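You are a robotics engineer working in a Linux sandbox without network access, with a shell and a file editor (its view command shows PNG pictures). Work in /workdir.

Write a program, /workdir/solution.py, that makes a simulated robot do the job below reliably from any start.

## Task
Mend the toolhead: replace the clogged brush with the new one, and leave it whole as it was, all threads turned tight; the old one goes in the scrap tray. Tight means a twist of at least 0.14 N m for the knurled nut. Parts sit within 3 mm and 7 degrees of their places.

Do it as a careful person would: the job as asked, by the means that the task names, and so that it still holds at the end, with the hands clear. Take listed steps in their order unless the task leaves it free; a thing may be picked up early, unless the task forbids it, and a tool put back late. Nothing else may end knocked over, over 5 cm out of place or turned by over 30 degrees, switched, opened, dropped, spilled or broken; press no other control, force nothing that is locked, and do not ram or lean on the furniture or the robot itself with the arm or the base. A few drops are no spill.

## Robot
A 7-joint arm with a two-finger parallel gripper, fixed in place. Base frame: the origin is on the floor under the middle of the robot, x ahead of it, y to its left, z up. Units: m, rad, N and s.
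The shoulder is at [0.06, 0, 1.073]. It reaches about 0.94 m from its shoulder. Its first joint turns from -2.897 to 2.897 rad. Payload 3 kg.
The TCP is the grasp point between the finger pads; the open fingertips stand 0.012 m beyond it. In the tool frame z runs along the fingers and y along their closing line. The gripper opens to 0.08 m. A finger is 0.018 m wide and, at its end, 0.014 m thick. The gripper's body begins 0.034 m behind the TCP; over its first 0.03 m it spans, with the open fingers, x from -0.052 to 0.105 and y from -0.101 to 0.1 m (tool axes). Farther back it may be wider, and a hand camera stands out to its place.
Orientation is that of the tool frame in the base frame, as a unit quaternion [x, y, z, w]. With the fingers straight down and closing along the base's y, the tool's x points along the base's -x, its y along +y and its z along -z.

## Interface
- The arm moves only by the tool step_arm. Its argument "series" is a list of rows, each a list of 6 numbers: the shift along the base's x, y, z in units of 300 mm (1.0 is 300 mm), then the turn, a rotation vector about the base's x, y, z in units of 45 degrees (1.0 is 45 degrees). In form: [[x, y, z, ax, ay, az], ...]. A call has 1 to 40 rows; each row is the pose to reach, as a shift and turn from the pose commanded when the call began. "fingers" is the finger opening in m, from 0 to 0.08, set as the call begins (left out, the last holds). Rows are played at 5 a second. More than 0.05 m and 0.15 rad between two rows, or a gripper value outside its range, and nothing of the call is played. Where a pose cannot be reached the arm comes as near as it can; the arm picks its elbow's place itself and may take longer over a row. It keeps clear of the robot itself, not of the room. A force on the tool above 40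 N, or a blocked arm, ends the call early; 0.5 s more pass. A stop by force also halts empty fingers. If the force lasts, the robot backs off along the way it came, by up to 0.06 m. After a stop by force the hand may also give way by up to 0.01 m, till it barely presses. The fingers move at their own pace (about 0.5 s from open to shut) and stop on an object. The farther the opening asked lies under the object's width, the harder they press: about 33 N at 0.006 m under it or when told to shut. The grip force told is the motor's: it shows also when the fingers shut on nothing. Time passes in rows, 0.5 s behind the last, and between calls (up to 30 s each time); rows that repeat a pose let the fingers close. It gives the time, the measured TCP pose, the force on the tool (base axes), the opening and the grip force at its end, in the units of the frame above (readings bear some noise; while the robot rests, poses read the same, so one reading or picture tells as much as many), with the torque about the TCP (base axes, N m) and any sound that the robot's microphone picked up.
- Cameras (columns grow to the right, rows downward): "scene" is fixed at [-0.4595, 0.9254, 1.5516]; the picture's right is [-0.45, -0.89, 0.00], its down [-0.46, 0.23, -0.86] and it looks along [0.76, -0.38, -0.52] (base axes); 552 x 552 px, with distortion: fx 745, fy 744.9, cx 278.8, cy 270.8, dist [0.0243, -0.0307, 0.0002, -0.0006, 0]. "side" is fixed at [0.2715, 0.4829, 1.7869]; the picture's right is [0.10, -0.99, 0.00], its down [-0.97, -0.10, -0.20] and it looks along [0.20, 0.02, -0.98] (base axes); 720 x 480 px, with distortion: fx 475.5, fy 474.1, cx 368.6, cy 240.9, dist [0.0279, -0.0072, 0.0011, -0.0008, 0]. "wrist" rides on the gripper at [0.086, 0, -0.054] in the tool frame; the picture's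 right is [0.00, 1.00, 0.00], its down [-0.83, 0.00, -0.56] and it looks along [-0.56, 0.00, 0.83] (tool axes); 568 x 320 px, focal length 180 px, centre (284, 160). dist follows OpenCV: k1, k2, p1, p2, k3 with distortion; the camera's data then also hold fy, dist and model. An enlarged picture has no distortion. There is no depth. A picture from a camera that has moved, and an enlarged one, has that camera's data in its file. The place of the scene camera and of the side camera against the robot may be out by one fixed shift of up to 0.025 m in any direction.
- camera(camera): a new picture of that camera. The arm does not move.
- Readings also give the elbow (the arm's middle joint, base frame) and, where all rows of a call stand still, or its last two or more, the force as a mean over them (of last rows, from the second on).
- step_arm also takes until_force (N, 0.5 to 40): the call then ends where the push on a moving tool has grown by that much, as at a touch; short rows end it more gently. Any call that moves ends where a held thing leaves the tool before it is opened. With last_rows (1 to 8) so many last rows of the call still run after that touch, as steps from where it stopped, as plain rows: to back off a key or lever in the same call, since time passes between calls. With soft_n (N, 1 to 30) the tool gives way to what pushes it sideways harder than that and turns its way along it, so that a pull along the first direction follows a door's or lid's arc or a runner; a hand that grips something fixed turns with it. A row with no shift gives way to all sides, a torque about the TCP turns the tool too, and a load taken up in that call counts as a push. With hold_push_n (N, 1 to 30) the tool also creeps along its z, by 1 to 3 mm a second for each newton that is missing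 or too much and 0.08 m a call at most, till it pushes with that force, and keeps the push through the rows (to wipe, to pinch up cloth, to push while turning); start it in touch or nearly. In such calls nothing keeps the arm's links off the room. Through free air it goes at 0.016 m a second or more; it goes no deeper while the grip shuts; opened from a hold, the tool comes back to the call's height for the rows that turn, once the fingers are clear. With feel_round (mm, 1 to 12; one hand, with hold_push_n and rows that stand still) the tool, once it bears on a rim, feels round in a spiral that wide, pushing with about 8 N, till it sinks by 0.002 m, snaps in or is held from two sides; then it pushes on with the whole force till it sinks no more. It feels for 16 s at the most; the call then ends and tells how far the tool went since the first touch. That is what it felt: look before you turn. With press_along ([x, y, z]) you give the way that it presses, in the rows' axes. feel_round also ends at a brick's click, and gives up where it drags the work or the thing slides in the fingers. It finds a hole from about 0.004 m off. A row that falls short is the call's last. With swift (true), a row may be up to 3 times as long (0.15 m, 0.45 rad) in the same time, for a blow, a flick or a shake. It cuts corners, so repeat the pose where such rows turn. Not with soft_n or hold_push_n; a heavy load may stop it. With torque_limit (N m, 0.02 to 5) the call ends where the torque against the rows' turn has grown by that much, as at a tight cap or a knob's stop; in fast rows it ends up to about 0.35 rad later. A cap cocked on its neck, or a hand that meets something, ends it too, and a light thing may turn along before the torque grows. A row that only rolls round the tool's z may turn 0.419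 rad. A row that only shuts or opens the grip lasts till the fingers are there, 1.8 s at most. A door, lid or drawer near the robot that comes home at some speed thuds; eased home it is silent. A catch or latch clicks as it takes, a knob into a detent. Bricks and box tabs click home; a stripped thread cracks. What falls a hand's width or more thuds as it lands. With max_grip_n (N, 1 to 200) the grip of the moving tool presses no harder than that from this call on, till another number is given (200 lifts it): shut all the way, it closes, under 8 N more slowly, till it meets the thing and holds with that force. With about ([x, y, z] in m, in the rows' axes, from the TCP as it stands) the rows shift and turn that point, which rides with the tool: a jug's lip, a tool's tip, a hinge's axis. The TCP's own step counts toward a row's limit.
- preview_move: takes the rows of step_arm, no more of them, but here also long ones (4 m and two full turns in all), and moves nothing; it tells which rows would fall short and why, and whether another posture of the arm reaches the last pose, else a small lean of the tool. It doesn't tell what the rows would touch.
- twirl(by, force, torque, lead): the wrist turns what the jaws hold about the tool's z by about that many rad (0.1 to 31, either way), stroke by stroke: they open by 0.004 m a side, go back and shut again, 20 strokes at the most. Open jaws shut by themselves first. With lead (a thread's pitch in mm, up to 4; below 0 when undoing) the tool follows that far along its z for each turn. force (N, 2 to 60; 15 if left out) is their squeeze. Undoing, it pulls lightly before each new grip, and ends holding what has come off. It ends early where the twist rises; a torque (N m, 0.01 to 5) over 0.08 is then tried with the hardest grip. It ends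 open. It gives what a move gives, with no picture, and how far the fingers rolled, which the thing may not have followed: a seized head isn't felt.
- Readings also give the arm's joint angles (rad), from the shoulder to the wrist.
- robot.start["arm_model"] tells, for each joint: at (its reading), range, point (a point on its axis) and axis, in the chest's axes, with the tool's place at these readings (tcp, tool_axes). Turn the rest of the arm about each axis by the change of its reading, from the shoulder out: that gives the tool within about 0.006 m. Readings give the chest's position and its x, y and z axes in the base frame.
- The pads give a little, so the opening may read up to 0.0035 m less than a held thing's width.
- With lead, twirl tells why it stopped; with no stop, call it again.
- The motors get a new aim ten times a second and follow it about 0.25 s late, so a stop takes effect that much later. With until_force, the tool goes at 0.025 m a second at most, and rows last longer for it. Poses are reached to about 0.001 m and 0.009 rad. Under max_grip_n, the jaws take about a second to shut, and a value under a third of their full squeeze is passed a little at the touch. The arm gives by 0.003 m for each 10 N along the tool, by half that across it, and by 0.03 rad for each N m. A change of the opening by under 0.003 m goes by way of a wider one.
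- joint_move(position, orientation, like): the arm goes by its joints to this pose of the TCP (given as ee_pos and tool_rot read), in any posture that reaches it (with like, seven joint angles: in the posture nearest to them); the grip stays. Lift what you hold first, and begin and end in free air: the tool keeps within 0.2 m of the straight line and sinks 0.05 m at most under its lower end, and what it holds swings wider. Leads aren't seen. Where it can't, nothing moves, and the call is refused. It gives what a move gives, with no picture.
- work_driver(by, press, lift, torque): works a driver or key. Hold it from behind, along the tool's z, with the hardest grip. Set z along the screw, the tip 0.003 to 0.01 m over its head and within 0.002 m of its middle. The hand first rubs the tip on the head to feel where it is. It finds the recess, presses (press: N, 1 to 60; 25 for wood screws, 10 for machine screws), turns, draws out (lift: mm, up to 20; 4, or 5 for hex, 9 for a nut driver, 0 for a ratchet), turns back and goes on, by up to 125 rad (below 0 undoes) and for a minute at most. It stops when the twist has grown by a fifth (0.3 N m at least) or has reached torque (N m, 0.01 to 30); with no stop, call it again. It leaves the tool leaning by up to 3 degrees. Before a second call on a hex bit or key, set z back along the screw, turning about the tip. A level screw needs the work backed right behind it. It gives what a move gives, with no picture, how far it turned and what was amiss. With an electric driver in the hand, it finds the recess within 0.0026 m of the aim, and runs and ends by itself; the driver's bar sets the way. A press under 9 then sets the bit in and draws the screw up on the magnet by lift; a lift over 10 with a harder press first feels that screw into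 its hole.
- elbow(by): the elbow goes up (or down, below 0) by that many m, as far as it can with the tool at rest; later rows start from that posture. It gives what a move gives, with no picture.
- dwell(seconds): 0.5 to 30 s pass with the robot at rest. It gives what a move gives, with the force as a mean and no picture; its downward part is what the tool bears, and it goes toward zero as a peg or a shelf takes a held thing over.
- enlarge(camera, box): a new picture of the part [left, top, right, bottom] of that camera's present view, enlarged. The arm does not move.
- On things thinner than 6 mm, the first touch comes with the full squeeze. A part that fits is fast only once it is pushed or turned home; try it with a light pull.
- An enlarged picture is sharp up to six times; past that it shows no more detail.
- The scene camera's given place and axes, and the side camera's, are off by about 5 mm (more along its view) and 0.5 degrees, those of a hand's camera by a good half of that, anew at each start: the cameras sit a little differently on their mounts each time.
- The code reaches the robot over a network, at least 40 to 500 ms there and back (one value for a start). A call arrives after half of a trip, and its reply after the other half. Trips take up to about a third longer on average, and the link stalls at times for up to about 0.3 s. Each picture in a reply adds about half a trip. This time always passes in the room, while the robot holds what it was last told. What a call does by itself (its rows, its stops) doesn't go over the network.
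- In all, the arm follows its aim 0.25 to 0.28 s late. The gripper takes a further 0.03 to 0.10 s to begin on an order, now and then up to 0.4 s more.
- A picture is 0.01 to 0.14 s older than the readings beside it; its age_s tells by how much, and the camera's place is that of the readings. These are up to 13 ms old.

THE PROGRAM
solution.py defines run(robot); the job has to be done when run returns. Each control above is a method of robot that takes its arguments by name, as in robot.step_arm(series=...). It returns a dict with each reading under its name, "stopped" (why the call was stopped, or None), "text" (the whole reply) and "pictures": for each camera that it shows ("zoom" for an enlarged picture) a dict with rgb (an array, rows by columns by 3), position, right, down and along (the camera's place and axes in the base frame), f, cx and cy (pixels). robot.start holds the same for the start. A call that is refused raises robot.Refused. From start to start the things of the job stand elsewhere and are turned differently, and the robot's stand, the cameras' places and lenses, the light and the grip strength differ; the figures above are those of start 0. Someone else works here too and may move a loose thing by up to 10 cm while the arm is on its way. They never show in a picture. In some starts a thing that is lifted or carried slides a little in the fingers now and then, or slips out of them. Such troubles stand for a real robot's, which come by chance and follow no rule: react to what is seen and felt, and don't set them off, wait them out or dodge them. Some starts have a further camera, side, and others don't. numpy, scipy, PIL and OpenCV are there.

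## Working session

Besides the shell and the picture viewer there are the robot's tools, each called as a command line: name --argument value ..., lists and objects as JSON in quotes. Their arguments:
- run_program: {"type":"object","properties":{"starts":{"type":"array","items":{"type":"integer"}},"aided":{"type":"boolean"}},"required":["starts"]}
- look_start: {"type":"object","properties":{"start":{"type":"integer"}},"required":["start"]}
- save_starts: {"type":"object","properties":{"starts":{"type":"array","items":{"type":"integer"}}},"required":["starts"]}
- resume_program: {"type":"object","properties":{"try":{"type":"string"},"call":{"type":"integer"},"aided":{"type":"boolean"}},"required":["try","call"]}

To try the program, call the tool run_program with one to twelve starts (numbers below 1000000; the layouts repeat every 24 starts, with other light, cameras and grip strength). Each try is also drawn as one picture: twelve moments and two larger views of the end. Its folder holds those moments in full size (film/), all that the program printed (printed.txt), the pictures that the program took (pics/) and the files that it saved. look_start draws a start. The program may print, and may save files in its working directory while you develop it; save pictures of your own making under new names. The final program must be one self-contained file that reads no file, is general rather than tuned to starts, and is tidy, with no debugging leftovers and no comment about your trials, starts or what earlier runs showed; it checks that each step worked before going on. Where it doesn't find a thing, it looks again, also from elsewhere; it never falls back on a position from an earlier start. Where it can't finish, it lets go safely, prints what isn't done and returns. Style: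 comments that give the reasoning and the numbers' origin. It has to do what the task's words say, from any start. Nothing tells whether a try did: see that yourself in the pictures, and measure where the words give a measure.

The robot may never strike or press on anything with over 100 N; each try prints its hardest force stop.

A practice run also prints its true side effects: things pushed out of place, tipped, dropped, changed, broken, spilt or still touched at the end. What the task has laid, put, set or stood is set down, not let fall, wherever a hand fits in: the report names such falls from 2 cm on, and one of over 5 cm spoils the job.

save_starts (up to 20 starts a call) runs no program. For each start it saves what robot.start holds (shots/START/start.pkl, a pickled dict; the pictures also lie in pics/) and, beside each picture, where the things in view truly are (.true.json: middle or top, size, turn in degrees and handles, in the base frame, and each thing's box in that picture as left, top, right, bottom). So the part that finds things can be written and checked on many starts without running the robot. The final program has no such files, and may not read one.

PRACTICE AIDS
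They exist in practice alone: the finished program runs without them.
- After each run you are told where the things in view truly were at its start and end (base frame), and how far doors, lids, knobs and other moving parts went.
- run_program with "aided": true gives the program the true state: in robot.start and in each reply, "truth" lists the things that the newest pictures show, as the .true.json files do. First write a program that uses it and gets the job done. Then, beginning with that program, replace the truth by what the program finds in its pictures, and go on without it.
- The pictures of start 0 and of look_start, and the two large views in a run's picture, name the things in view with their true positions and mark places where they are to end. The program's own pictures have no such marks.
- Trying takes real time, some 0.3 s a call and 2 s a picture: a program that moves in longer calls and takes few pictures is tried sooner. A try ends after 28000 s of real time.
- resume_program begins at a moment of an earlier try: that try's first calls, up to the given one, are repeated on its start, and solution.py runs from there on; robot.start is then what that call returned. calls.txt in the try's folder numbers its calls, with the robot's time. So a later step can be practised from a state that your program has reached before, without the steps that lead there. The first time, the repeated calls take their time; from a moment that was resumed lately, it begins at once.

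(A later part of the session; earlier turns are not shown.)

```bash
cd /workdir && cat src/arm.py src/scene.py
```

```text
# ---------------------------------------------------------------------------------------------
# The arm. A stance is [x, y, z, yaw, tilt]: the TCP, the way the wrist camera looks, and how far
# the hand leans that way (camera on top). The fingers' closing line always stays level.
# ---------------------------------------------------------------------------------------------

class Trouble(Exception):
    """A step did not come out as it should."""


class Slipped(Trouble):
    """A part has left the fingers."""


class Blocked(Trouble):
    """Something was in the hand's or the arm's way."""


class Hopeless(Exception):
    """The job cannot be finished."""


FINGERS_DOWN = np.diag([-1.0, 1.0, -1.0])

# The hand in the tool frame fills only a cross of its given envelope: its body, the camera, a box opposite that,
# and farther back a guide handle and the flange.
HAND = [box(20, 102, -95, -34), box(47, 15, -75, -42, x=66), box(16, 18, -80, -45, x=-36),
        box(22, 22, -150, -115, x=-62, y=-62), rod(60, -270, -100)]
# The wrist is about a ball of 80 mm radius.
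WRIST = [rod(76, -30, 40), rod(60, -55, -30), rod(35, -75, -55)]


def stance(point, yaw, tilt):
    return np.r_[point, yaw, tilt]


def tool_at(s):
    return Pose(s[:3], turn("z", s[3]) @ turn("y", s[4]) @ FINGERS_DOWN)


def at_height(s, z):
    return np.r_[s[:2], z, s[3:]]


class Arm:
    # From the arm model: the wrist's centre lies 0.207 m behind the TCP and 0.088 m toward the shoulder,
    # and upper arm and forearm span 0.72 m. The last joint leaves this range of yaw about the arm's bearing.
    WRIST_BACK, WRIST_ASIDE, UPPER_ARM, FOREARM = 0.207, 0.088, 0.327, 0.393
    YAWS = np.radians(np.arange(-95, 186, 10))

    def __init__(self, robot):
        self.robot = robot
        self.shoulder = np.add(robot.start["chest position"], robot.start["arm_model"]["point"][0])
        self.error = np.zeros(6)      # of the wrist camera's mount
        self.gripped = None           # the width of what is carried
        self.read(robot.start)

    def read(self, reply):
        self.pose = Pose(reply["ee_pos"], Rot.from_quat(reply["tool_rot"]).as_matrix())
        self.opening = reply["grip_width"]
        closing, along = self.pose.R[:, 1], self.pose.R[:, 2]
        # The last joint tells which of the yaws, a full turn apart, the wrist is wound to.
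        wound = self.bearing(self.pose.p) - reply["joint angles"][6]
        yaw = wound + wrap(np.arctan2(-closing[0], closing[1]) - wound)
        self.stance = stance(self.pose.p, yaw, np.arctan2(-along @ heading(yaw), -along[2]))

    def call(self, control, **arguments):
        """Uses one of the robot's controls and takes in its readings."""
        try:
            reply = getattr(self.robot, control)(**arguments)
        except self.robot.Refused as refusal:
            raise Trouble(f"the robot refused: {refusal}") from refusal
        if "joint angles" in reply:
            self.read(reply)
        if self.gripped and ("left the tool" in (reply.get("stopped") or "") or self.empty()):
            raise Slipped("a part slipped from the fingers")
        return reply

    def empty(self):
        """Whether the fingers have shut further than what they carried would let them."""
        return self.opening < self.gripped - 3.5 * MM

    def bearing(self, point):
        return np.arctan2(point[1] - self.shoulder[1], point[0] - self.shoulder[0])

    def wrist(self, s):
        along = tool_at(s).axis
        out = s[:3] - self.WRIST_BACK * along - self.shoulder
        aside = out - along * (out @ along)
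        return self.shoulder + out - self.WRIST_ASIDE * aside / np.linalg.norm(aside)

    def bodies(self, s, opening=0.07):
        """The hand with the room between its fingers, the wrist, and the forearm's end, which rises from that."""
        wrist, half = self.wrist(s), opening / MM / 2
        forearm = wrist - 0.08 * heading(self.bearing(wrist)) + 0.04 * UP
        fingers = [box(9, half + 14, -12, 12), box(9, half + 28, -34, -12)]
        return [(HAND + fingers, tool_at(s)), (WRIST, Pose(wrist)), (WRIST, Pose(forearm))]

    def hull(self, s):
        return np.vstack([points for body in self.bodies(s) for points in rims(*body)])

    def slack(self, s):
        """How much farther the arm could stretch at this stance."""
        return self.UPPER_ARM + self.FOREARM - 5 * MM - np.linalg.norm(self.wrist(s) - self.shoulder)

    def ease(self, s):
        """The slack, or less near the wrist's stop: it bends back by 0.58 rad, and more if it can roll aside."""
        wrist, along = self.wrist(s), tool_at(s).axis
        out, span = heading(self.bearing(wrist)), np.linalg.norm(wrist - self.shoulder)
        cosine = (span ** 2 + self.FOREARM ** 2 - self.UPPER_ARM ** 2) / (2 * span * self.FOREARM)
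        # The forearm's axis dips 0.21 rad more than the line from the elbow to the wrist.
        dip = np.arccos(np.clip(cosine, -1, 1)) - np.arcsin((wrist - self.shoulder)[2] / span) + 0.21
        bend = np.arctan2(-along[2], along @ out) - dip
        return min(self.slack(s), self.WRIST_BACK * (bend + 0.58 + 0.4 * abs(along @ np.cross(UP, out))))

    def play(self, rows, **options):
        """Plays rows of (shift, rotation vector) in m and rad. Tells whether it ended at a touch."""
        series = (np.array(rows, float) / ([0.3] * 3 + [np.pi / 4] * 3)).tolist()
        reply = self.call("step_arm", series=series, **options)
        stopped = reply["stopped"] or ""
        if any(key.startswith("out of reach") for key in reply):
            raise Trouble("a pose is out of reach")
        if stopped and ("until_force" not in options or "blocked" in stopped):
            raise Blocked(stopped)
        return bool(stopped)

    def way_to(self, s):
        """The row that leads from the measured pose to this stance."""
        return np.r_[s[:3] - self.pose.p, Rot.from_matrix(tool_at(s).R @ self.pose.R.T).as_rotvec()]

    def move(self, goal, pace=0.03):
        """Goes straight to a stance, easing in and out, at pace m a row or less."""
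        start = self.stance
        # A row's turn is a rotation vector from the call's start, so one call turns 2.4 rad at most.
        legs = int(np.hypot(*(goal - start)[3:]) // 2.4) + 1
        for leg in range(1, legs + 1):
            here, there = self.stance, start + (goal - start) * leg / legs
            need = max(np.linalg.norm((there - here)[:3]) / pace, np.hypot(*(there - here)[3:]) / 0.14)
            n = min(int(1.6 * need) + 1, 40)
            self.play([self.way_to(here + (there - here) * (1 - np.cos(np.pi * k / n)) / 2) for k in range(1, n + 1)])

    def settle(self, goal):
        """Goes to a stance and takes out the last millimetre. The joints stick, so full corrections overshoot."""
        if np.linalg.norm(goal[:3] - self.pose.p) > 4 * MM or np.abs(goal - self.stance)[3:].max() > 0.02:
            self.move(goal, pace=0.015)
        for _ in range(3):
            way = self.way_to(goal)
            if np.linalg.norm(way[:3]) < 0.7 * MM and np.linalg.norm(way[3:]) < 0.009:
                break
            self.play([0.7 * way])

    def slide(self, goal, force=3.0, stride=8 * MM):
        """Goes up or down the plumb line through goal, in strides that each steer back onto the line.

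        Tells whether it met something on the way. A stop counts only if the next stride gets no farther.
        """
        met = None
        while abs(goal[2] - self.pose.p[2]) > 0.7 * MM:
            rest = goal[2] - self.pose.p[2]
            way = 0.5 * self.way_to(goal)
            way[2] = rest / np.ceil(abs(rest) / stride)
            n = int(abs(way[2]) / 0.02) + 1
            if self.play([way * k / n for k in range(1, n + 1)], until_force=force):
                if met is not None and abs(self.pose.p[2] - met) < 1.2 * MM:
                    return True
                met = self.pose.p[2]
            elif abs(rest) <= stride:
                break
        return False

    def fingers(self, opening):
        self.gripped = None
        self.play([np.zeros(6)] * 2, fingers=opening)

    def load(self):
        """The size of the force on the tool, as a mean over a second and a half."""
        reply = self.call("dwell", seconds=1.5)
        return np.linalg.norm(reply.get("mean force", reply["ft_force"]))

    def view(self, points=None):
        """A picture from the wrist camera: the whole frame, or enlarged to hold these points."""
        if points is None:
            return View(self.call("camera", camera="wrist")["pictures"]["wrist"], self.opening, self.error)
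        q = (self.pose * MOUNT).varied(self.error).into(points)
        size = np.array([568, 320])
        uv = np.clip(180 * q[:, :2] / np.maximum(q[:, 2:], 0.01) + size / 2, 0, size)
        # Past six times an enlarged picture shows no more.
        half = size / 2 * np.clip(((np.ptp(uv, axis=0) + 16) / size).max(), 1 / 6, 1)
        middle = np.clip((uv.min(0) + uv.max(0)) / 2, half, size - half)
        frame = [int(round(v)) for v in (*(middle - half), *(middle + half))]
        return View(self.call("enlarge", camera="wrist", box=frame)["pictures"]["zoom"], self.opening, self.error)


# ---------------------------------------------------------------------------------------------
# What stands where, and how the hand gets about among it
# ---------------------------------------------------------------------------------------------

def cheapest(plans):
    """Of these plans, each (cost, stance), the one of least cost. Its stance is None if none can be done."""
    return min([(np.inf, None), *plans], key=lambda plan: plan[0])


def gap_between(points, shape, pose):
    """How near the nearest of the points is to a body; 0.1 m or more is all the same."""
    near = pose.into(points[np.linalg.norm(points - pose.p, axis=1) < 0.3])
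    return min(piece.gaps(near).min(initial=0.1) for piece in shape)


def first_easy(plans):
    """The stance of the first plan that is easy, at a cost under 2, or else of the cheapest."""
    tried = []
    for plan in plans:
        tried.append(plan)
        if plan[0] < 2:
            break
    return cheapest(tried)[1]


class Scene:
    def __init__(self, robot):
        self.arm = Arm(robot)
        self.table = None
        self.places = {}        # the pose of each thing that is not in the fingers
        self.lost = []          # the things whose pose is in doubt
        self.load = {}          # the parts in the fingers, each with its height along the first one
        self.held = None        # the first one's pose in the tool frame
        self.goal = None        # the stance that the present step works from
        self.shunned = []       # the stances from which a step has failed
        self.doubted = []       # the places where a closer look did not find the dock

    @property
    def name(self):
        return next(iter(self.load), None)

    @staticmethod
    def shape_of(parts):
        return [piece for name, height in parts.items() for piece in raised(SHAPES[name], height / MM)]

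    def known(self, name):
        """Whether a thing is neither in the fingers nor lost."""
        return name in self.places and name not in self.lost

    def bodies(self, without=()):
        return [(SHAPES[name], pose) for name, pose in self.places.items() if name not in (*without, *self.lost)]

    def in_hand(self, tool=None):
        return [(self.shape_of(self.load), (tool or self.arm.pose) * self.held)] if self.load else []

    def seat(self, name):
        return Pose(self.places["dock"].p + SEAT[name] * UP)

    def brush_tip(self):
        """The height of a brush's tip in the toolhead."""
        return self.seat("new brush").p[2] + BRUSH_LENGTH

    def on_head(self, name):
        pose = self.places.get(name)
        return pose is not None and pose.axis[2] > 0.9 and np.hypot(*(pose.p - self.places["dock"].p)[:2]) < 0.012

    def over(self, name, points):
        """Which points lie over the floor of the tray, the top of the block or the plate of the dock."""
        piece = SHAPES[name][0]
        return (np.abs(self.places[name].into(points)[..., :2]) < [piece.a, piece.b]).all(-1)

    def floor(self, points):
        """The points, set down on whatever lies under them."""
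        z = np.full(len(points), self.table.z)
        for name, height in FLOORS.items():
            z[self.over(name, points)] += height
        return np.c_[points[:, :2], z]

    def threaded(self, brush):
        """The rings that are on a brush, from its collar up."""
        middles = {ring: self.middle_on(brush, ring) for ring in RINGS if self.known(ring) and brush in self.places}
        on = [ring for ring, p in middles.items() if np.hypot(*p[:2]) < 6 * MM and 0.05 < p[2] < BRUSH_LENGTH]
        return sorted(on, key=lambda ring: middles[ring][2])

    def middle_on(self, brush, ring):
        """A ring's middle in the frame of a brush."""
        return self.places[brush].into(middle_of(RING, self.places[ring]))

    def riders(self, name):
        """The part and those that ride on it, each with its height along it once it is upright."""
        parts = {name: 0.0}
        if name in BRUSHES:
            parts.update(zip(self.threaded(name), RING_SEATS))
        elif name == "buffer" and self.known("sleeve"):
            if np.linalg.norm(self.places["sleeve"].p - self.places[name].out(12 * MM * UP)) < 5 * MM:
                parts["sleeve"] = 12 * MM
        return parts

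    def together(self, name):
        """The things that stand on or in one another with this one, itself included."""
        here = self.places[name]
        if is_level(here):
            return [name, *self.threaded(name)]
        return [n for n, pose in self.places.items() if np.hypot(*(pose.p - here.p)[:2]) < BLOCK_HOLE + 4 * MM]

    def relocate(self, name, pose):
        """Notes a thing's new pose. What is in the block or the tray goes with it."""
        old = self.places[name]
        if name in ("block", "tray"):
            pose = standing(*pose.p, old.yaw + wrap(2 * (pose.yaw - old.yaw)) / 2)
            for part, place in self.places.items():
                if part not in OBLONG and self.over(name, middle_of(SHAPES[part], place)):
                    self.places[part] = pose * old.inverse() * place
        self.places[name] = pose
        if name in self.lost:
            self.lost.remove(name)

    def lose(self, *names):
        self.lost += [name for name in names if name not in self.lost]

    # ----- choosing stances -----

    def swept(self, s):
        """Points on the hand and on its load."""
        return np.vstack([self.arm.hull(s), *(p for body in self.in_hand(tool_at(s)) for p in rims(*body))])

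    def board_gaps(self, points):
        """The gap to the tall things (the leaflet, 0.27 m high): if they were upright, and as it leans back."""
        height = points[:, 2] - self.table.z
        gap = self.table.at(self.table.to_tall, points) + 2 * np.maximum(height - 0.27, 0)
< truncated lines 325-412 >
..., z)
        least = min(arm.ease(start), arm.ease(end), 0.01) - MM

        def drawn_in(s, radius):
            out = (s[:3] - arm.shoulder)[:2]
            return np.r_[arm.shoulder[:2] + out * min(1, radius / np.linalg.norm(out)), s[2:]]

        def margin(route):
            steps = [a + k * (b - a) for a, b in zip(route, route[1:]) for k in np.linspace(0, 1, 13)]
            return min(min(arm.ease(s) - least, self.board_gaps(self.swept(s))[1] - 0.025, 0) for s in steps)

        # The outermost route that is free wins, since that keeps the load over the table.
        routes = [[start, drawn_in(start, r), drawn_in(end, r), end] for r in (1.0, *np.arange(0.78, 0.53, -0.04))]
        for s in max(routes, key=margin):
            if np.abs(s - arm.stance).max() > 4 * MM:
                arm.move(s)
        if z - self.aloft(goal)[2] > 0.02:
            arm.move(self.aloft(goal))

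    def approach(self, planner, *things):
        """Goes to look at the stance that planner gives, and plans anew while things turn out to have moved.

        If there is no such stance, the things that it is for will be looked for anew.
        """
        for _ in range(5):
            self.goal = planner()
            if self.goal is None:
                self.lose(*things)
                raise Trouble(f"the {next(iter(things), 'place')} is out of reach")
            self.travel(self.vantage(self.goal))
            if not self.glance(self.arm.view()):
                return self.goal
        raise Trouble("the things keep moving")

    # ----- finding and measuring things -----

    def survey(self, camera):
        """Maps the table from above and finds the dock, the tray and the block."""
        arm = self.arm
        # The fixed camera points at the work, which gives the first bearing to look in.
        eye, along = np.array(camera["position"]), np.array(camera["along"])
        ahead = arm.bearing(eye + along * (arm.shoulder[2] - 0.3 - eye[2]) / along[2])
        height = arm.shoulder[2] + 0.05
        arm.move(at_height(arm.stance, max(height, arm.pose.p[2])))
        views = []
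        for bearings in ((-0.36, 0, 0.36), (0.7, 0.18, -0.18, -0.7), (-1.1, -1.5, 1.1, 1.5)):
            for bearing in ahead + np.array(bearings):
                point = [*(arm.shoulder + 0.55 * heading(bearing))[:2], height]
                arm.move(stance(point, (ahead + bearing) / 2, 0.3), pace=0.04)
                views.append(arm.view())
            table = self.table = Table(views, arm.shoulder)
            # The things show as islands in the bare table.
            islands = table.top & (table.to_clutter < 0.012) & ndimage.binary_dilation(table.bare, iterations=16)
            self.places = {}
            for name in OBLONG:
                finds = search(views, name, resting(name, False), table.spots(islands), table.CELL)
                finds.sort(key=lambda find: sum(np.linalg.norm(find.p - place) < 0.05 for place in self.doubted))
                if finds:
                    self.places[name] = fit_resting(views, SHAPES[name], finds[0], 8 * MM)[0]
            if len(self.places) == len(OBLONG):
                return
        raise Trouble("not found on the table: " + ", ".join(n for n in OBLONG if n not in self.places))

    def measure_toolhead(self):
        """Looks at the dock from all round, which gives its place, the table's height and the camera's error."""
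        arm, table, dock = self.arm, self.table, self.places["dock"]
        bearing = arm.bearing(dock.p)
        views = []
        # Yaw, tilt and height over the table. Two heights and a strong lean pin down the camera's depth.
        for yaw, tilt, height in ((0.0, 0.0, 0.33), (-0.9, 0.0, 0.22), (0.7, 0.0, 0.22), (2.2, 0.0, 0.22),
                                  (2.6, 0.8, 0.25), (3.1, 0.3, 0.38)):
            s = self.vantage(stance(dock.p + height * UP, bearing + yaw, tilt))
            while arm.slack(s) < 0.005:
                s[:3] -= 0.01 * heading(bearing)
            arm.move(s, pace=0.04)
            views.append(arm.view(np.vstack(rims(DOCK, dock)) * 1.25 - 0.25 * dock.p))
        table.views.append(arm.view())
        dock, error, fit = calibrate(views, dock)
        # The dock's edges are all sharp, and every height is taken from it, so it has to fit better than the rest.
        if fit < 0.78:
            self.doubted.append(self.places["dock"].p)
            raise Trouble("the dock could not be measured")
        self.places["dock"], table.z, arm.error = dock, dock.p[2], error
        for view in table.views:
            view.camera = view.given.varied(error)
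        for name in ("tray", "block"):
            rough = standing(*self.places[name].p[:2], table.z, self.places[name].yaw)
            self.places[name] = fit_resting(table.views, SHAPES[name], rough, 20 * MM)[0]
        for name in ("cap", "nut", *RINGS, "old brush"):
            self.places[name] = self.seat(name)
        self.places["new brush"] = max(self.holes(), key=lambda hole: sum(
            scan(view, NEW_BRUSH[1:], [hole], grid(3 * MM, MM), MM).max() for view in table.views))
        table.update(self.bodies())

    def holes(self):
        """The poses of a brush that stands in either hole of the block."""
        return [Pose(self.places["block"].out([side * BLOCK_HOLE, 0, BLOCK_SEAT])) for side in (1, -1)]

    def glance(self, view):
        """Checks the loose things that stand in view, since someone may have moved them. Tells whether one has."""
        moved = False
        for name in ("block", "tray", "cap", "nut"):
            old = self.places.get(name)
            if old is None or old.axis[2] < 0.9 or old.p[2] > self.table.z + 3 * MM:
                continue
            shape, others = SHAPES[name], self.in_hand() + self.bodies([name])
            before = support([view], shape, old, others)
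            if before > 0.85:
                continue
            spots = old.p + grid(0.13, 4 * MM)
            spots = spots[self.table.at(self.table.to_edge, spots) > 0]
            for pose in search([view], name, resting(name, False), spots)[:1]:
                pose, fit = fit_resting([view], shape, pose, 6 * MM, others)
                # A shift of up to 4 pixels may be the camera's own error.
                shifted = np.linalg.norm(pose.p - old.p) * view.scale(pose.p) > 4
                if fit > max(before + 0.15, SURE) and (shifted or before < 0.3):
                    self.relocate(name, pose)
                    moved |= shifted
        return moved

    def close_view(self, shape, pose, margin):
        points = np.vstack(rims(shape, pose))
        return self.arm.view(np.vstack([points + d for d in margin * np.vstack([np.eye(3), -np.eye(3)])]))

    def accept(self, parts, views, pose, fit):
        """Notes the pose of a stack if it fits the pictures, in outline and where need be in colour."""
        poses = {name: pose * Pose(height * UP) for name, height in parts.items()}
        others = self.in_hand() + self.bodies(parts)
        if "cap" in parts:      # its edges are faint, so its colour has a say
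            fit += 0.3 * paleness(views, pose, others)
        others.append((self.shape_of(parts), pose))
        # Rubber shows its colour all over, but shiny brass on as little as a third.
        coloured = [ring_colour(views, name, poses[name], others) > least
                    for name, least in zip(RINGS, (0.45, 0.22)) if name in parts]
        # A single ring has so few edges that half of them can fit by chance.
        good = all(coloured) and fit > (0.68 if len(coloured) == len(parts) == 1 else SURE)
        for name in poses if good else ():
            self.relocate(name, poses[name])
        return good

    def measure(self, name, within=6 * MM):
        """Measures a thing and its riders in an enlarged picture from where the hand is. Tells if it is there."""
        pose = self.places[name]
        parts = {name: 0.0} if is_level(pose) else self.riders(name)
        shape, others = self.shape_of(parts), self.in_hand() + self.bodies(parts)
        views = [self.close_view(shape, pose, 1.5 * within)]
        return self.accept(parts, views, *fit_resting(views, shape, pose, within, others))

    def require(self, name, within=6 * MM):
        """Measures a thing that has to be there. One that turns out to be farther off is measured once more."""
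        if not (self.measure(name, within) or self.measure(name, 3 * within) and self.measure(name, within)):
            self.lose(*self.riders(name))
            raise Trouble(f"the {name} is not where it should be")

    def two_views(self, name, guess):
        """Enlarged pictures of a place from two sides, which give a thing's height and lean as well."""
        views = []
        for side in (1.0, -1.0):
            self.travel(self.lookout(middle_of(SHAPES[name], guess), side))
            views.append(self.close_view(SHAPES[name], guess, 15 * MM))
        return views

    def identify(self, name, guess, views):
        """Fits a loose part either way up, and a brush with or without the rings. Tells whether it is there."""
        options = [({name: 0.0}, guess)]
        if name in ("cap", "nut") and np.hypot(*(guess.p - self.places["dock"].p)[:2]) > 0.012:
            options.append(({name: 0.0}, flipped(SHAPES[name], guess)))
        elif name in BRUSHES and set(RINGS) <= set(self.lost):
            options.append(({name: 0.0, **dict(zip(RINGS, RING_SEATS))}, guess))
        fits = [(parts, *fit_resting(views, self.shape_of(parts), pose, 8 * MM, self.in_hand() + self.bodies(parts),
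                                     loose=name not in OBLONG)) for parts, pose in options]
        # The clear cap looks nearly the same upside down, but is far likelier to stand as it was carried.
        fits.sort(key=lambda fit: -fit[2] - (0.1 if name == "cap" else 0.05) * fit[1].axis[2])
        return any(self.accept(parts, views, pose, fit) for parts, pose, fit in fits if self.vacant(name, pose))

    def vacant(self, name, pose):
        """Whether a part in that pose is not just another thing that looks like it."""
        family = BRUSHES if name in BRUSHES else RINGS if name in RINGS else ()
        taken = [self.places[other] for other in family if other != name and self.known(other)]
        if name in RINGS:      # a brush's collar is nearly as big as a ring, and reddish
            taken += [ring * Pose(-11 * MM * UP) for ring in self.collars()]
        shape = SHAPES[name]
        return all(np.linalg.norm(middle_of(shape, other) - middle_of(shape, pose)) > min(top_of(shape) / 2, 0.02)
                   for other in taken)

    def posts(self, name):
        """The poses of a part that sits on or in another thing, wholly or partly."""
        def along(start, length):
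            return [start * Pose(height * UP) for height in np.arange(0, length, 2 * MM)]

        if name in RINGS:
            return [pose for collar in self.collars() for pose in along(collar, 0.056)]
        starts = [] if name in OBLONG else [self.seat(name)] + self.holes() * (name in BRUSHES)
        return [pose for start in starts for pose in along(start, 0.012)]

    def collars(self):
        """The poses of a ring that rests on the collar of either brush."""
        return [self.places[brush] * Pose(RING_SEATS[0] * UP) for brush in BRUSHES if self.known(brush)]

    def on_posts(self, name, views):
        """The post that the part most likely is on by these pictures, if any, and the places where a ring hides."""
        shape, posts = SHAPES[name], [pose for pose in self.posts(name) if self.vacant(name, pose)]
        scores = [np.mean([scan(view, shape, [pose], grid(MM, MM), 2 * MM, self.bodies()).max() for view in views])
                  for pose in posts]
        found = [posts[np.argmax(scores)]] if max(scores, default=0) > 0.25 else []
        if name == "buffer":      # the sleeve may hide it, or have been lifted without it
            found += [self.places["sleeve"] * Pose(-12 * MM * UP)] if self.known("sleeve") else []
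            found += self.collars()
        return [pose for pose in found if pose.p[2] > self.table.z - 4 * MM and self.vacant(name, pose)]

    def on_floor(self, name, views, around, radius, grain):
        """Where the thing may stand or lie by these pictures, within that radius of a point; the likeliest first."""
        table = self.table
        spots = around + grid(radius, grain)
        spots = spots[(table.at(table.to_edge, spots) > 0) & (table.at(table.to_tall, spots) > 0)]
        spots = np.c_[spots[:, :2], np.full(len(spots), table.z)] if name in OBLONG else self.floor(spots)
        return search(views, name, resting(name, True), spots, grain, self.bodies())

    def find(self, name):
        """Looks for a lost thing: from all sides round its last place, then to the left and to the right."""
        last, tried = self.places[name].p, []
        for aside in (0, 0.25, -0.25):
            point, views = last + aside * heading(self.arm.bearing(last) + np.pi / 2), []
            # A part that falls from the hand's height can roll about 0.4 m.
            for sides, radius in (((1.0, -0.6), 0.2), ((2.2, 3.1), 0.42)):
                for side in sides:
                    self.travel(self.lookout(point, side))
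                    views.append(self.arm.view())
                    self.glance(views[-1])
                    if name not in self.lost:
                        return
                if any(self.identify(name, guess, self.two_views(name, guess)) for guess in self.on_posts(name, views)):
                    return
                guesses = [guess for guess in self.on_floor(name, views, point, radius, 5 * MM)
                           if all(np.linalg.norm(guess.p - other.p) > 0.01 for other in tried)]
                for guess in guesses[:3]:
                    # The close pictures tell better how it lies, and whether its colours are right.
                    close = self.two_views(name, guess)
                    for pose in self.on_floor(name, close, middle_of(SHAPES[name], guess), 18 * MM, 2 * MM)[:1]:
                        if self.identify(name, pose, close):
                            return
                    tried.append(guess)
        raise Hopeless(f"the {name} is nowhere to be seen")

    def measure_held(self):
        """Sees how the load lies in the fingers now, since it may have slid."""
        (shape, pose), = self.in_hand()
        view = self.close_view(shape, pose, 8 * MM)
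        fits = [fit_held(view, shape, self.held)]
        # A long part can also slide toward its foot farther than one fit looks.
        if fits[0][1] < SURE:
            fits += [fit_held(view, shape, self.held * Pose(-slide * UP)) for slide in (0.018, 0.036)]
        held, fit = max(fits, key=lambda found: found[1])
        # Little else can lie between the fingers, so less support will do.
        if fit > 0.75 * SURE:
            self.held = held
```

```bash
cd /workdir && cat src/hooks.py; cat show.sh; cat dev.py | head -80
```

```text
# ======================= DEV HOOKS =======================
import pickle, time, traceback, sys, os
np.set_printoptions(precision=4, suppress=True, linewidth=220)
LOG = []; SHEET = []; TRUTH = {}; LAST = {}; STATE = {'step': None, 'count': {}}
NAMES = {'cap':'storage cap','nut':'knurled nut','old brush':'clogged brush','new brush':'new brush','block':'brush block','tray':'scrap tray','dock':'toolhead body','buffer':'rubber buffer','sleeve':'brass sleeve'}
class Spy:
    def __init__(s, robot): s._r = robot; s.start = robot.start; s.Refused = robot.Refused; s.n = 0; s.t = 0; s.drop = None; s.pos = None
    def __getattr__(s, name):
        f = getattr(s._r, name)
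        def g(**k):
            if s.drop and name == 'step_arm' and s.pos is not None:
                hit = [i for i, row in enumerate(k['series']) if s.drop({'ee_pos': s.pos + .3 * np.array(row[:3])})]
                if hit: k['series'] = k['series'][:hit[0] + 1]
            r = f(**k); s.n += 1; s.t = r.get('t', s.t); s.pos = np.array(r['ee_pos']) if 'ee_pos' in r else s.pos
            if name == 'elbow': print('   #%d elbow' % s.n, r.get('elbow'), r.get('joint angles'), r.get('stopped'))
            for t in r.get('truth') or []:
                if 'centre' in t or t['name'] not in TRUTH or 'centre' not in TRUTH[t['name']]: TRUTH[t['name']] = t
            st = r.get('stopped'); extra = {q: r[q] for q in r if q in ('heard', 'fingers rolled', 'strokes') or q.startswith('out of')}
            if st or extra or name in ('twirl', 'dwell'):
                print('   #%d %s p=%s w=%.4f/%s F=%s' % (s.n, name, r.get('ee_pos'), r.get('grip_width', 0), r.get('grip_force'), r.get('mean force', r.get('ft_force'))), (st or '').replace('the force on the tool changed by as much as was asked', 'TOUCH').split('; the commanded')[0][:150], extra or '')
            if s.drop and name == 'step_arm' and s.drop(r):
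                s.drop = None; print('   #%d INJECTED DROP at' % s.n, r['ee_pos'])
                s._r.step_arm(series=[[0] * 6] * 3, fingers=min(r['grip_width'] + .012, .08)); s.n += 1
                r = s._r.step_arm(series=[[0] * 6] * 3, fingers=0); s.n += 1; r['stopped'] = 'the held thing left the tool'
            return r
        return g
_vinit = View.__init__
def _vi(s, picture, opening, error):
    _vinit(s, picture, opening, error); s.src = ({k: picture[k] for k in ('rgb', 'position', 'right', 'down', 'along', 'f', 'cx', 'cy')}, opening); s.no = SPY.n
View.__init__ = _vi
def _draw(view, shape, pose, tag, others=()):
    im = np.clip(view.rgb, 0, 255).astype('u1').copy()
    if pose is not None:
        for p in outline(view, shape, pose, others)[2]: cv2.circle(im, tuple(np.round(p * 16).astype(int)), 8, (255, 255, 0), -1, cv2.LINE_AA, 4)
    cv2.putText(im, '%d %s' % (view.no, tag), (3, 16), 0, .55, (255, 255, 255), 1, cv2.LINE_AA); SHEET.append(im)
def _terr(name, pose):
    t = TRUTH.get(NAMES[name])
    if not t or 'centre' not in t: return ''
    mid = {'dock': .043}.get(name, top_of(SHAPES[name]) / 2)
    return 'err %s tilt %.0f/%s' % (((pose.out([0, 0, mid]) - t['centre']) * 1e3).round(1), np.degrees(np.arccos(np.clip(pose.axis[2], -1, 1))), t.get('tilt'))
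_fh, _rc = fit_held, ring_colour
def fit_held(view, shape, held):
    r = _fh(view, shape, held); LAST['held'] = (view, shape, held, r); return r
def ring_colour(*a):
    r = _rc(*a); LAST.setdefault('rc', []).append(r); return r
def _pk(o):
    if isinstance(o, View): return ('view', o.src[0], o.src[1], o.camera.p, o.camera.R, o.no)
    if isinstance(o, Pose): return ('pose', o.p, o.R)
    if isinstance(o, Piece): return ('piece', o.__dict__)
    if isinstance(o, (list, tuple)): return [_pk(x) for x in o]
    if isinstance(o, dict): return {k: _pk(v) for k, v in o.items()}
    return o
def _wrap(cls, name, after):
    f = getattr(cls, name)
    def g(s, *a, **k):
        r = f(s, *a, **k); after(s, r, *a, **k); return r
    g.__name__ = name; setattr(cls, name, g)
_accept = Scene.accept
def accept(s, parts, views, P, sup):
    name = next(iter(parts)); old = s.places[name]; LAST['rc'] = []; others = s.in_hand() + s.bodies(parts)
    r = _accept(s, parts, views, P, sup)
    print('  #%d %s %s %s sup %.2f %s d=%s' % (SPY.n, 'measure' if len(views) == 1 else 'locate', name, 'ok' if r else 'NO', sup, np.round(LAST['rc'], 2) if LAST['rc'] else '', ((P.p - old.p) * 1e3).round(1)), _terr(name, P))
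    for v in views: _draw(v, s.shape_of(parts), P, '%s %.2f' % (name, sup), others)
    LOG.append(('measure', name, _pk((views, old, P, sup, others, parts)), dict(TRUTH))); return r
Scene.accept = accept
def _a_held(s, r):
    view, shape, held, (P, sup) = LAST['held']
    sw = lambda h: np.arctan2(h.axis[0], -h.axis[2])
    print('  #%d held %s sup %.2f dfoot=%s swing %.3f side %.3f' % (SPY.n, s.name, sup, ((P.p - held.p) * 1e3).round(1), sw(P) - sw(held), P.axis[1]), _terr(s.name, view.tool * P))
    _draw(view, shape, view.tool * P, 'held %s %.2f' % (s.name, sup)); LOG.append(('held', s.name, _pk(LAST['held']), dict(TRUTH)))
_view = Arm.view
def _v(s, points=None):
    v = _view(s, points); LAST['view'] = v; return v
Arm.view = _v
def _a_glance(s, r, view):
    errs = {n: _terr(n, p) for n, p in s.places.items() if n in ('block', 'tray', 'cap', 'nut')}
    off = {n: e for n, e in errs.items() if e and np.abs(np.array(e[5:e.index(']')].split(), float)[:2]).max() > 5}
    if r or off: print('  #%d glance moved=%s' % (SPY.n, r), off)
    LOG.append(('glance', None, _pk((view, s.places, s.in_hand())), dict(TRUTH)))
def _a_floor(s, r, name, views, around, radius, grain):
    print('  #%d on_floor %s r=%.3f' % (SPY.n, name, radius), [(middle_of(SHAPES[name], p).round(3).tolist(), _terr(name, p)) for p in r[:4]])
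    for v in views[-2:]: _draw(v, SHAPES[name], r[0] if r else None, 'floor ' + name)
    LOG.append(('floor', name, _pk((views, s.places, s.lost, around, radius, grain)), dict(TRUTH)))
def _a_posts(s, r, name, views):
    print('  #%d on_posts %s' % (SPY.n, name), [(middle_of(SHAPES[name], p).round(3).tolist(), _terr(name, p)) for p in r[:4]])
    LOG.append(('posts', name, _pk((views, s.places, s.lost)), dict(TRUTH)))
def _a_approach(s, r, *a): print('  #%d at %s yaw %.0f (rel %.0f) tilt %.0f slack %.3f' % (SPY.n, r[:3], np.degrees(r[3]), np.degrees(r[3] - s.arm.bearing(r)), np.degrees(r[4]), s.arm.slack(r)))
def _a_lower(s, r, foot, *a, **k): print('  #%d lowered %s off' % (SPY.n, s.name), (((s.arm.pose * s.held).p - foot) * 1e3).round(1))
def _a_shut(s, r, name, *a): print('  #%d shut %s w %.4f' % (SPY.n, list(s.load), s.arm.opening), s.held.p, s.held.axis.round(2))
def _a_head(s, r): print('  error', (s.arm.error * 1e3).round(1), {n: (p.p.round(4), _terr(n, p)) for n, p in s.places.items() if n in ('dock', 'tray', 'block', 'new brush')}); LOG.append(('table', None, _pk((s.table.views, s.table.z, s.arm.shoulder, s.places)), dict(TRUTH)))
_best = Scene.best
def best(s, stances, *a):
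    r = _best(s, stances, *a)
    if r[1] is not None and r[0] > 1 and len(stances) > 2: print('     best cost %.1f' % r[0], r[1])
    return r
Scene.best = best
for _n, _f in (('measure_held', _a_held), ('glance', _a_glance), ('on_floor', _a_floor), ('on_posts', _a_posts), ('approach', _a_approach), ('lower', _a_lower), ('shut', _a_shut), ('measure_toolhead', _a_head)): _wrap(Job, _n, _f)
_next = Job.next_step
def next_step(s):
    step = _next(s)
    label = 'end' if step is None else step.func.__name__ + ' ' + step.args[0] if isinstance(step, partial) else step.__name__ + (' ' + s.name if s.load and step.__name__ in ('park', 'lay_handy') else '')
    print('== %s call %d t %.0f real %.0f cpu %.0f' % (label, SPY.n, SPY.t, time.time() - T0, time.process_time()), 'lost %s' % s.lost if s.lost else '')
    STATE['count'][label] = STATE['count'].get(label, 0) + 1; STATE.setdefault('steps', []).append(label)
    SPY.drop = None
    for lab, nth, cond in PLAN:
        if lab == label and nth == STATE['count'][label]: SPY.drop = partial(cond, s, s.arm.pose.p.copy())
    return step
Job.next_step = next_step
def moved(d):       # drop once the hand has gone that far sideways with its load
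    return lambda s, p0, r: bool(s.load) and np.hypot(*(np.array(r['ee_pos']) - p0)[:2]) > d
def lifted(d):      # drop once the load is that high over where it was gripped
    def f(s, p0, r):
        if not s.load: return False
        return r['ee_pos'][2] - LAST.setdefault(('z', id(f)), s.arm.pose.p[2]) > d
    return f
def at_once(s, p0, r): return bool(s.load)
PLANS = {k: [('brush_in', 1, moved(d))] for k, d in {127: .08, 134: .06, 135: .05, 136: .1, 137: .04, 138: .07, 139: .03, 140: .09}.items()}
HIGH = {141, 142, 143, 144}
_grip_at = Handling.grip_at
def grip_at(s, name, pose, yaw, tilt):
    r = _grip_at(s, name, pose, yaw, tilt)
    if name == 'buffer' and STATE['key'] in HIGH and STATE['count'].get('take buffer') == 1: r[2] += .020
    return r
Handling.grip_at = grip_at
FORCE = {}
_plan_grip = Handling.plan_grip
def plan_grip(s, name):
    pose, skew = s.places[name], FORCE.get(STATE['key'])
    if skew and is_level(pose) and STATE['count'].get('take ' + name, 0) <= STATE.setdefault('forced', STATE['count'].get('take ' + name, 0)):
        r = first_easy(s.lying_grip(name, pose, tilt, [skew, -skew, np.pi + skew, np.pi - skew], s.together(name)) for tilt in ((0.8, 0.5, 0) if STATE['key'] % 2 else (0, .5)))
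        print('     forced askew', r)
        if r is not None: return r
    return _plan_grip(s, name)
Handling.plan_grip = plan_grip
PLAN = []
_work = Job.work
def work(s):
    try: _work(s)
    except Exception:
        traceback.print_exc(file=sys.stdout); raise
Job.work = work
_run = run
def run(robot):
    global SPY, T0, PLAN
    SPY = Spy(robot); T0 = time.time()
    out = sys.stdout; sys.stdout = open('log.txt', 'w', buffering=1); last = 'END'
    key = int(os.getcwd().split('start')[-1].split('_')[0]); PLAN = PLANS.get(key, []); STATE['key'] = key
    print('key', key, PLAN and [p[:2] for p in PLAN])
    try: _run(SPY)
    except Exception as e:
        traceback.print_exc(file=sys.stdout); last = 'EXC %r' % e
        try:
            print('FAILED at call', SPY.n); SPY.dwell(seconds=2)
            for c in ('wrist', 'scene'): SPY.camera(camera=c)
        except Exception: pass
    print('truth', {n: (t.get('centre'), t.get('tilt')) for n, t in TRUTH.items()}); print('real', time.time() - T0)
    sys.stdout.close(); sys.stdout = out
    print(last[:200], '|', ' | '.join(l.strip()[:90] for l in open('log.txt') if l.startswith(('Trouble', 'Stopping', 'Not done', 'The toolhead')))[:700])
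    pickle.dump(LOG, open('log.pkl', 'wb'))
    if SHEET:
        SHEET.extend([SHEET[0] * 0] * (-len(SHEET) % 4))
        for j in range(0, len(SHEET), 16):
            cv2.imwrite('sheet%d.jpg' % (j // 16), np.vstack([np.hstack(SHEET[i:i + 4]) for i in range(j, min(j + 16, len(SHEET)), 4)])[:, :, ::-1])
for r in "$@"; do echo "=== $r"; grep -v '^  File\|^    \S\|^     *[~^]\|^Trace\|^  error\|^truth' runs/$r/log.txt | cut -c1-220; done
import pickle,sys,numpy as np,cv2,json
sys.path.insert(0,'/workdir/src')
from vision import *
np.set_printoptions(precision=4, suppress=True, linewidth=200)
def data(s): return pickle.load(open(f'/workdir/runs/017_start{s}/data.pkl','rb'))
def loadpic(path):
    j=json.load(open(path[:-4]+'.json')); j['rgb']=cv2.imread(path)[:,:,::-1].copy(); return j
def draw(view,items,k=2,others=(),crop=None):
    im=cv2.resize(np.clip(view.rgb,0,255).astype('u1'),None,fx=k,fy=k,interpolation=cv2.INTER_CUBIC)
    for n,(shape,pose) in enumerate(items):
        _,_,uv,_,_=outline(view,shape,pose,others)
        for p in uv: cv2.circle(im,tuple(np.round(((p+.5)*k-.5)*16).astype(int)),14,[(255,255,0),(255,0,255),(0,255,0),(0,255,255)][n%4],-1,cv2.LINE_AA,4)
    return im
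def sheet(ims,cols,out='/tmp/v/a.png'):
    h=max(i.shape[0] for i in ims); w=max(i.shape[1] for i in ims)
    M=np.zeros((h*((len(ims)+cols-1)//cols),w*cols,3),'u1')
    for n,i in enumerate(ims): M[n//cols*h:n//cols*h+i.shape[0],n%cols*w:n%cols*w+i.shape[1]]=i
    cv2.imwrite(out,M[:,:,::-1])
exec(open('/workdir/src/shapes.py').read())
def unpk(o):
    if isinstance(o,tuple) and o and isinstance(o[0],str):
        if o[0]=='view':
            v=View(o[1],o[2],np.zeros(6)); v.camera=Pose(o[3],o[4]); v.no=o[5]; return v
        if o[0]=='pose': return Pose(o[1],o[2])
        if o[0]=='piece': p=rod(1,0,1); p.__dict__.update(o[1]); return p
    if isinstance(o,list): return [unpk(x) for x in o]
    if isinstance(o,dict): return {k:unpk(v) for k,v in o.items()}
    return o
def log(run): return pickle.load(open(f'/workdir/runs/{run}/log.pkl','rb'))
```

run_program --starts '[191,192,193,194,195,196,197,198,199,200,201,205]'

```text
start 191: the program ran to its end; ended at 757 s after 407 calls; force stops 0; side effects: none; picture: runs/041_start191/film.png
truly, at the start (base frame, m): new brush middle [0.297, 0.706, 0.806], turned -46.0 degrees; knurled nut middle [0.438, 0.651, 0.834], turned -45.0 degrees; storage cap middle [0.438, 0.651, 0.849], turned -45.0 degrees; clogged brush middle [0.438, 0.651, 0.832], turned -45.0 degrees; scrap tray top [0.653, 0.494, 0.744], turned -33.0 degrees
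truly, at the end (base frame, m): new brush middle [0.437, 0.649, 0.832], turned -44.0 degrees; knurled nut middle [0.438, 0.65, 0.834], turned 0.0 degrees; storage cap middle [0.438, 0.65, 0.849], turned -66.0 degrees; clogged brush middle [0.652, 0.495, 0.752], turned 64.0 degrees; scrap tray top [0.654, 0.494, 0.744], turned -33.0 degrees; scrap tray middle [0.654, 0.494, 0.755], turned -33.0 degrees; toolhead body middle [0.438, 0.65, 0.783], turned -45.0 degrees
END | The toolhead is mended, and the old brush is in the tray.

start 192: the program ran to its end; ended at 745 s after 406 calls; force stops 0; side effects: none; picture: runs/041_start192/film.png
truly, at the start (base frame, m): new brush middle [0.364, 0.485, 0.806], turned -29.0 degrees; knurled nut middle [0.474, 0.474, 0.834], turned -45.0 degrees; storage cap middle [0.474, 0.474, 0.849], turned -45.0 degrees; clogged brush middle [0.474, 0.474, 0.832], turned -45.0 degrees; scrap tray top [0.754, 0.394, 0.744], turned -15.0 degrees
truly, at the end (base frame, m): new brush middle [0.475, 0.474, 0.832], turned -68.0 degrees; knurled nut middle [0.474, 0.473, 0.834], turned -11.0 degrees; storage cap middle [0.474, 0.473, 0.849], turned -54.0 degrees; clogged brush middle [0.751, 0.395, 0.752], turned 100.0 degrees; scrap tray top [0.755, 0.394, 0.744], turned -15.0 degrees; scrap tray middle [0.755, 0.394, 0.755], turned -15.0 degrees; toolhead body middle [0.474, 0.473, 0.783], turned -45.0 degrees; leaflet middle [0.563, 0.721, 0.873], turned -54.0 degrees; brush block middle [0.333, 0.502, 0.766], turned -29.0 degrees
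END | The toolhead is mended, and the old brush is in the tray.

start 193: the program ran to its end; ended at 778 s after 413 calls; force stops 0; side effects: none; picture: runs/041_start193/film.png
truly, at the start (base frame, m): new brush middle [0.297, 0.768, 0.806], turned -56.0 degrees; knurled nut middle [0.474, 0.615, 0.834], turned -45.0 degrees; storage cap middle [0.474, 0.615, 0.849], turned -45.0 degrees; clogged brush middle [0.474, 0.615, 0.832], turned -45.0 degrees; scrap tray top [0.695, 0.425, 0.744], turned -37.0 degrees; toolhead body middle [0.474, 0.615, 0.783], turned -45.0 degrees
truly, at the end (base frame, m): new brush middle [0.474, 0.615, 0.832], turned -54.0 degrees; knurled nut middle [0.474, 0.615, 0.834], turned -5.0 degrees; storage cap middle [0.474, 0.615, 0.849], turned -75.0 degrees; clogged brush middle [0.694, 0.427, 0.752], turned 81.0 degrees; scrap tray top [0.696, 0.426, 0.744], turned -37.0 degrees; scrap tray middle [0.696, 0.426, 0.755], turned -37.0 degrees; toolhead body middle [0.474, 0.615, 0.783], turned -45.0 degrees
END | The toolhead is mended, and the old brush is in the tray.

start 194: the program ran to its end; ended at 754 s after 440 calls; force stops 0; side effects: none; picture: runs/041_start194/film.png
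truly, at the start (base frame, m): new brush middle [0.406, 0.696, 0.806], turned -13.0 degrees; knurled nut middle [0.438, 0.509, 0.834], turned -45.0 degrees; storage cap middle [0.438, 0.509, 0.849], turned -45.0 degrees; clogged brush middle [0.438, 0.509, 0.832], turned -45.0 degrees; scrap tray top [0.559, 0.382, 0.744], turned -18.0 degrees
truly, at the end (base frame, m): new brush middle [0.439, 0.508, 0.832], turned -28.0 degrees; knurled nut middle [0.439, 0.509, 0.834], turned -26.0 degrees; storage cap middle [0.439, 0.509, 0.849], turned -65.0 degrees; clogged brush middle [0.556, 0.378, 0.752], turned 110.0 degrees; scrap tray top [0.558, 0.378, 0.744], turned -18.0 degrees; scrap tray middle [0.558, 0.378, 0.755], turned -18.0 degrees; toolhead body middle [0.439, 0.509, 0.783], turned -45.0 degrees; brush block middle [0.372, 0.705, 0.766], turned -13.0 degrees
END | The toolhead is mended, and the old brush is in the tray.

start 195: the program ran to its end; ended at 788 s after 431 calls; force stops 0; side effects: none; picture: runs/041_start195/film.png
truly, at the start (base frame, m): new brush middle [0.47, 0.591, 0.806], turned -57.0 degrees; knurled nut middle [0.474, 0.474, 0.834], turned -45.0 degrees; storage cap middle [0.474, 0.474, 0.849], turned -45.0 degrees; clogged brush middle [0.474, 0.474, 0.832], turned -45.0 degrees; scrap tray top [0.544, 0.29, 0.744], turned -23.0 degrees; toolhead body middle [0.474, 0.474, 0.783], turned -45.0 degrees; brush block middle [0.451, 0.62, 0.766], turned -57.0 degrees
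truly, at the end (base frame, m): new brush middle [0.473, 0.473, 0.832], turned -51.0 degrees; knurled nut middle [0.473, 0.474, 0.834], turned -41.0 degrees; storage cap middle [0.473, 0.474, 0.849], turned -54.0 degrees; clogged brush middle [0.542, 0.294, 0.752], turned 70.0 degrees; scrap tray top [0.544, 0.29, 0.744], turned -23.0 degrees; scrap tray middle [0.544, 0.29, 0.755], turned -23.0 degrees; toolhead body middle [0.473, 0.474, 0.783], turned -45.0 degrees; brush block middle [0.451, 0.62, 0.766], turned -57.0 degrees
END | The toolhead is mended, and the old brush is in the tray.

start 196: the program ran to its end; ended at 810 s after 413 calls; force stops 0; side effects: none; picture: runs/041_start196/film.png
truly, at the start (base frame, m): new brush middle [0.453, 0.61, 0.806], turned -50.0 degrees; knurled nut middle [0.58, 0.58, 0.834], turned -45.0 degrees; storage cap middle [0.58, 0.58, 0.849], turned -45.0 degrees; clogged brush middle [0.58, 0.58, 0.832], turned -45.0 degrees; scrap tray top [0.776, 0.434, 0.744], turned -17.0 degrees
truly, at the end (base frame, m): new brush middle [0.58, 0.578, 0.832], turned -19.0 degrees; knurled nut middle [0.58, 0.58, 0.834], turned -11.0 degrees; storage cap middle [0.58, 0.58, 0.849], turned 177.0 degrees; clogged brush middle [0.772, 0.436, 0.752], turned 86.0 degrees; scrap tray top [0.776, 0.434, 0.744], turned -17.0 degrees; scrap tray middle [0.776, 0.434, 0.755], turned -17.0 degrees; toolhead body middle [0.58, 0.58, 0.783], turned -44.0 degrees; brush block middle [0.431, 0.637, 0.766], turned -50.0 degrees
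END | The toolhead is mended, and the old brush is in the tray.

start 197: the program ran to its end; ended at 831 s after 446 calls; force stops 0; side effects: none; picture: runs/041_start197/film.png
truly, at the start (base frame, m): new brush middle [0.434, 0.784, 0.806], turned -40.0 degrees; knurled nut middle [0.509, 0.58, 0.834], turned -45.0 degrees; storage cap middle [0.509, 0.58, 0.849], turned -45.0 degrees; clogged brush middle [0.509, 0.58, 0.832], turned -45.0 degrees; scrap tray top [0.703, 0.353, 0.744], turned -22.0 degrees
truly, at the end (base frame, m): new brush middle [0.508, 0.581, 0.832], turned -47.0 degrees; knurled nut middle [0.509, 0.58, 0.834], turned -71.0 degrees; storage cap middle [0.509, 0.58, 0.849], turned -25.0 degrees; clogged brush middle [0.701, 0.355, 0.752], turned 62.0 degrees; scrap tray top [0.704, 0.353, 0.744], turned -22.0 degrees; scrap tray middle [0.704, 0.353, 0.755], turned -22.0 degrees; toolhead body middle [0.509, 0.58, 0.783], turned -45.0 degrees; leaflet middle [0.726, 0.662, 0.873], turned -46.0 degrees
END | Trouble: the fingers missed the nut | The toolhead is mended, and the old brush is in the tray.

start 198: the program ran to its end; ended at 796 s after 424 calls; force stops 0; side effects: none; picture: runs/041_start198/film.png
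truly, at the start (base frame, m): new brush middle [0.396, 0.672, 0.806], turned -34.0 degrees; knurled nut middle [0.544, 0.615, 0.834], turned -45.0 degrees; storage cap middle [0.544, 0.615, 0.849], turned -45.0 degrees; clogged brush middle [0.544, 0.615, 0.832], turned -45.0 degrees; scrap tray top [0.62, 0.39, 0.744], turned -57.0 degrees
truly, at the end (base frame, m): new brush middle [0.545, 0.614, 0.832], turned -24.0 degrees; knurled nut middle [0.544, 0.615, 0.834], turned -30.0 degrees; storage cap middle [0.544, 0.615, 0.849], turned -35.0 degrees; clogged brush middle [0.625, 0.399, 0.752], turned 33.0 degrees; scrap tray top [0.62, 0.39, 0.744], turned -57.0 degrees; scrap tray middle [0.62, 0.39, 0.755], turned -57.0 degrees; toolhead body middle [0.544, 0.615, 0.783], turned -46.0 degrees; brush block middle [0.367, 0.691, 0.766], turned -34.0 degrees
END | The toolhead is mended, and the old brush is in the tray.

start 199: the program ran to its end; ended at 785 s after 422 calls; force stops 0; side effects: none; picture: runs/041_start199/film.png
truly, at the start (base frame, m): new brush middle [0.579, 0.628, 0.806], turned -23.0 degrees; knurled nut middle [0.58, 0.509, 0.834], turned -45.0 degrees; storage cap middle [0.58, 0.509, 0.849], turned -45.0 degrees; clogged brush middle [0.58, 0.509, 0.832], turned -45.0 degrees; scrap tray top [0.743, 0.33, 0.744], turned -34.0 degrees
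truly, at the end (base frame, m): new brush middle [0.579, 0.509, 0.832], turned -15.0 degrees; knurled nut middle [0.58, 0.509, 0.834], turned -5.0 degrees; storage cap middle [0.58, 0.509, 0.849], turned -66.0 degrees; clogged brush middle [0.743, 0.334, 0.752], turned 47.0 degrees; scrap tray top [0.744, 0.331, 0.744], turned -34.0 degrees; scrap tray middle [0.744, 0.331, 0.755], turned -34.0 degrees; toolhead body middle [0.58, 0.509, 0.783], turned -44.0 degrees; brush block middle [0.547, 0.642, 0.766], turned -23.0 degrees; leaflet middle [0.757, 0.709, 0.873], turned -45.0 degrees
END | The toolhead is mended, and the old brush is in the tray.

start 200: the program ran to its end; ended at 797 s after 400 calls; force stops 0; side effects: none; picture: runs/041_start200/film.png
truly, at the start (base frame, m): new brush middle [0.447, 0.751, 0.806], turned -40.0 degrees; knurled nut middle [0.474, 0.474, 0.834], turned -45.0 degrees; storage cap middle [0.474, 0.474, 0.849], turned -45.0 degrees; clogged brush middle [0.474, 0.474, 0.832], turned -45.0 degrees; scrap tray top [0.634, 0.336, 0.744], turned -64.0 degrees; toolhead body middle [0.474, 0.474, 0.783], turned -45.0 degrees; scrap tray middle [0.634, 0.336, 0.755], turned -64.0 degrees
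truly, at the end (base frame, m): new brush middle [0.475, 0.474, 0.832], turned -46.0 degrees; knurled nut middle [0.474, 0.474, 0.834], turned 10.0 degrees; storage cap middle [0.474, 0.474, 0.849], turned -54.0 degrees; clogged brush middle [0.63, 0.34, 0.752], turned 38.0 degrees; scrap tray top [0.634, 0.336, 0.744], turned -64.0 degrees; scrap tray middle [0.634, 0.336, 0.755], turned -64.0 degrees; toolhead body middle [0.474, 0.474, 0.783], turned -45.0 degrees; leaflet middle [0.762, 0.624, 0.873], turned -49.0 degrees
END | The toolhead is mended, and the old brush is in the tray.

start 201: the program ran to its end; ended at 784 s after 415 calls; force stops 0; side effects: none; picture: runs/041_start201/film.png
truly, at the start (base frame, m): new brush middle [0.365, 0.582, 0.806], turned -49.0 degrees; knurled nut middle [0.509, 0.438, 0.834], turned -45.0 degrees; storage cap middle [0.509, 0.438, 0.849], turned -45.0 degrees; clogged brush middle [0.509, 0.438, 0.832], turned -45.0 degrees; scrap tray top [0.738, 0.173, 0.744], turned -10.0 degrees; brush block middle [0.342, 0.609, 0.766], turned -49.0 degrees
truly, at the end (base frame, m): new brush middle [0.508, 0.438, 0.832], turned -60.0 degrees; knurled nut middle [0.509, 0.439, 0.834], turned -35.0 degrees; storage cap middle [0.509, 0.439, 0.849], turned -55.0 degrees; clogged brush middle [0.738, 0.179, 0.752], turned 71.0 degrees; scrap tray top [0.743, 0.178, 0.744], turned -9.0 degrees; scrap tray middle [0.743, 0.178, 0.755], turned -9.0 degrees; toolhead body middle [0.509, 0.439, 0.783], turned -44.0 degrees; leaflet middle [0.768, 0.51, 0.873], turned -45.0 degrees
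END | The toolhead is mended, and the old brush is in the tray.

start 205: the program ran to its end; ended at 1005 s after 437 calls; force stops 0; side effects: none; picture: runs/041_start205/film.png
truly, at the start (base frame, m): new brush middle [0.487, 0.795, 0.806], turned -34.0 degrees; knurled nut middle [0.58, 0.58, 0.834], turned -45.0 degrees; storage cap middle [0.58, 0.58, 0.849], turned -45.0 degrees; clogged brush middle [0.58, 0.58, 0.832], turned -45.0 degrees; scrap tray top [0.682, 0.419, 0.744], turned -79.0 degrees
truly, at the end (base frame, m): new brush middle [0.578, 0.58, 0.832], turned -35.0 degrees; knurled nut middle [0.58, 0.58, 0.834], turned -22.0 degrees; storage cap middle [0.58, 0.58, 0.849], turned -45.0 degrees; clogged brush middle [0.684, 0.424, 0.752], turned 34.0 degrees; scrap tray top [0.683, 0.42, 0.744], turned -79.0 degrees; scrap tray middle [0.683, 0.42, 0.755], turned -79.0 degrees; toolhead body middle [0.58, 0.58, 0.783], turned -45.0 degrees
END | The toolhead is mended, and the old brush is in the tray.
```

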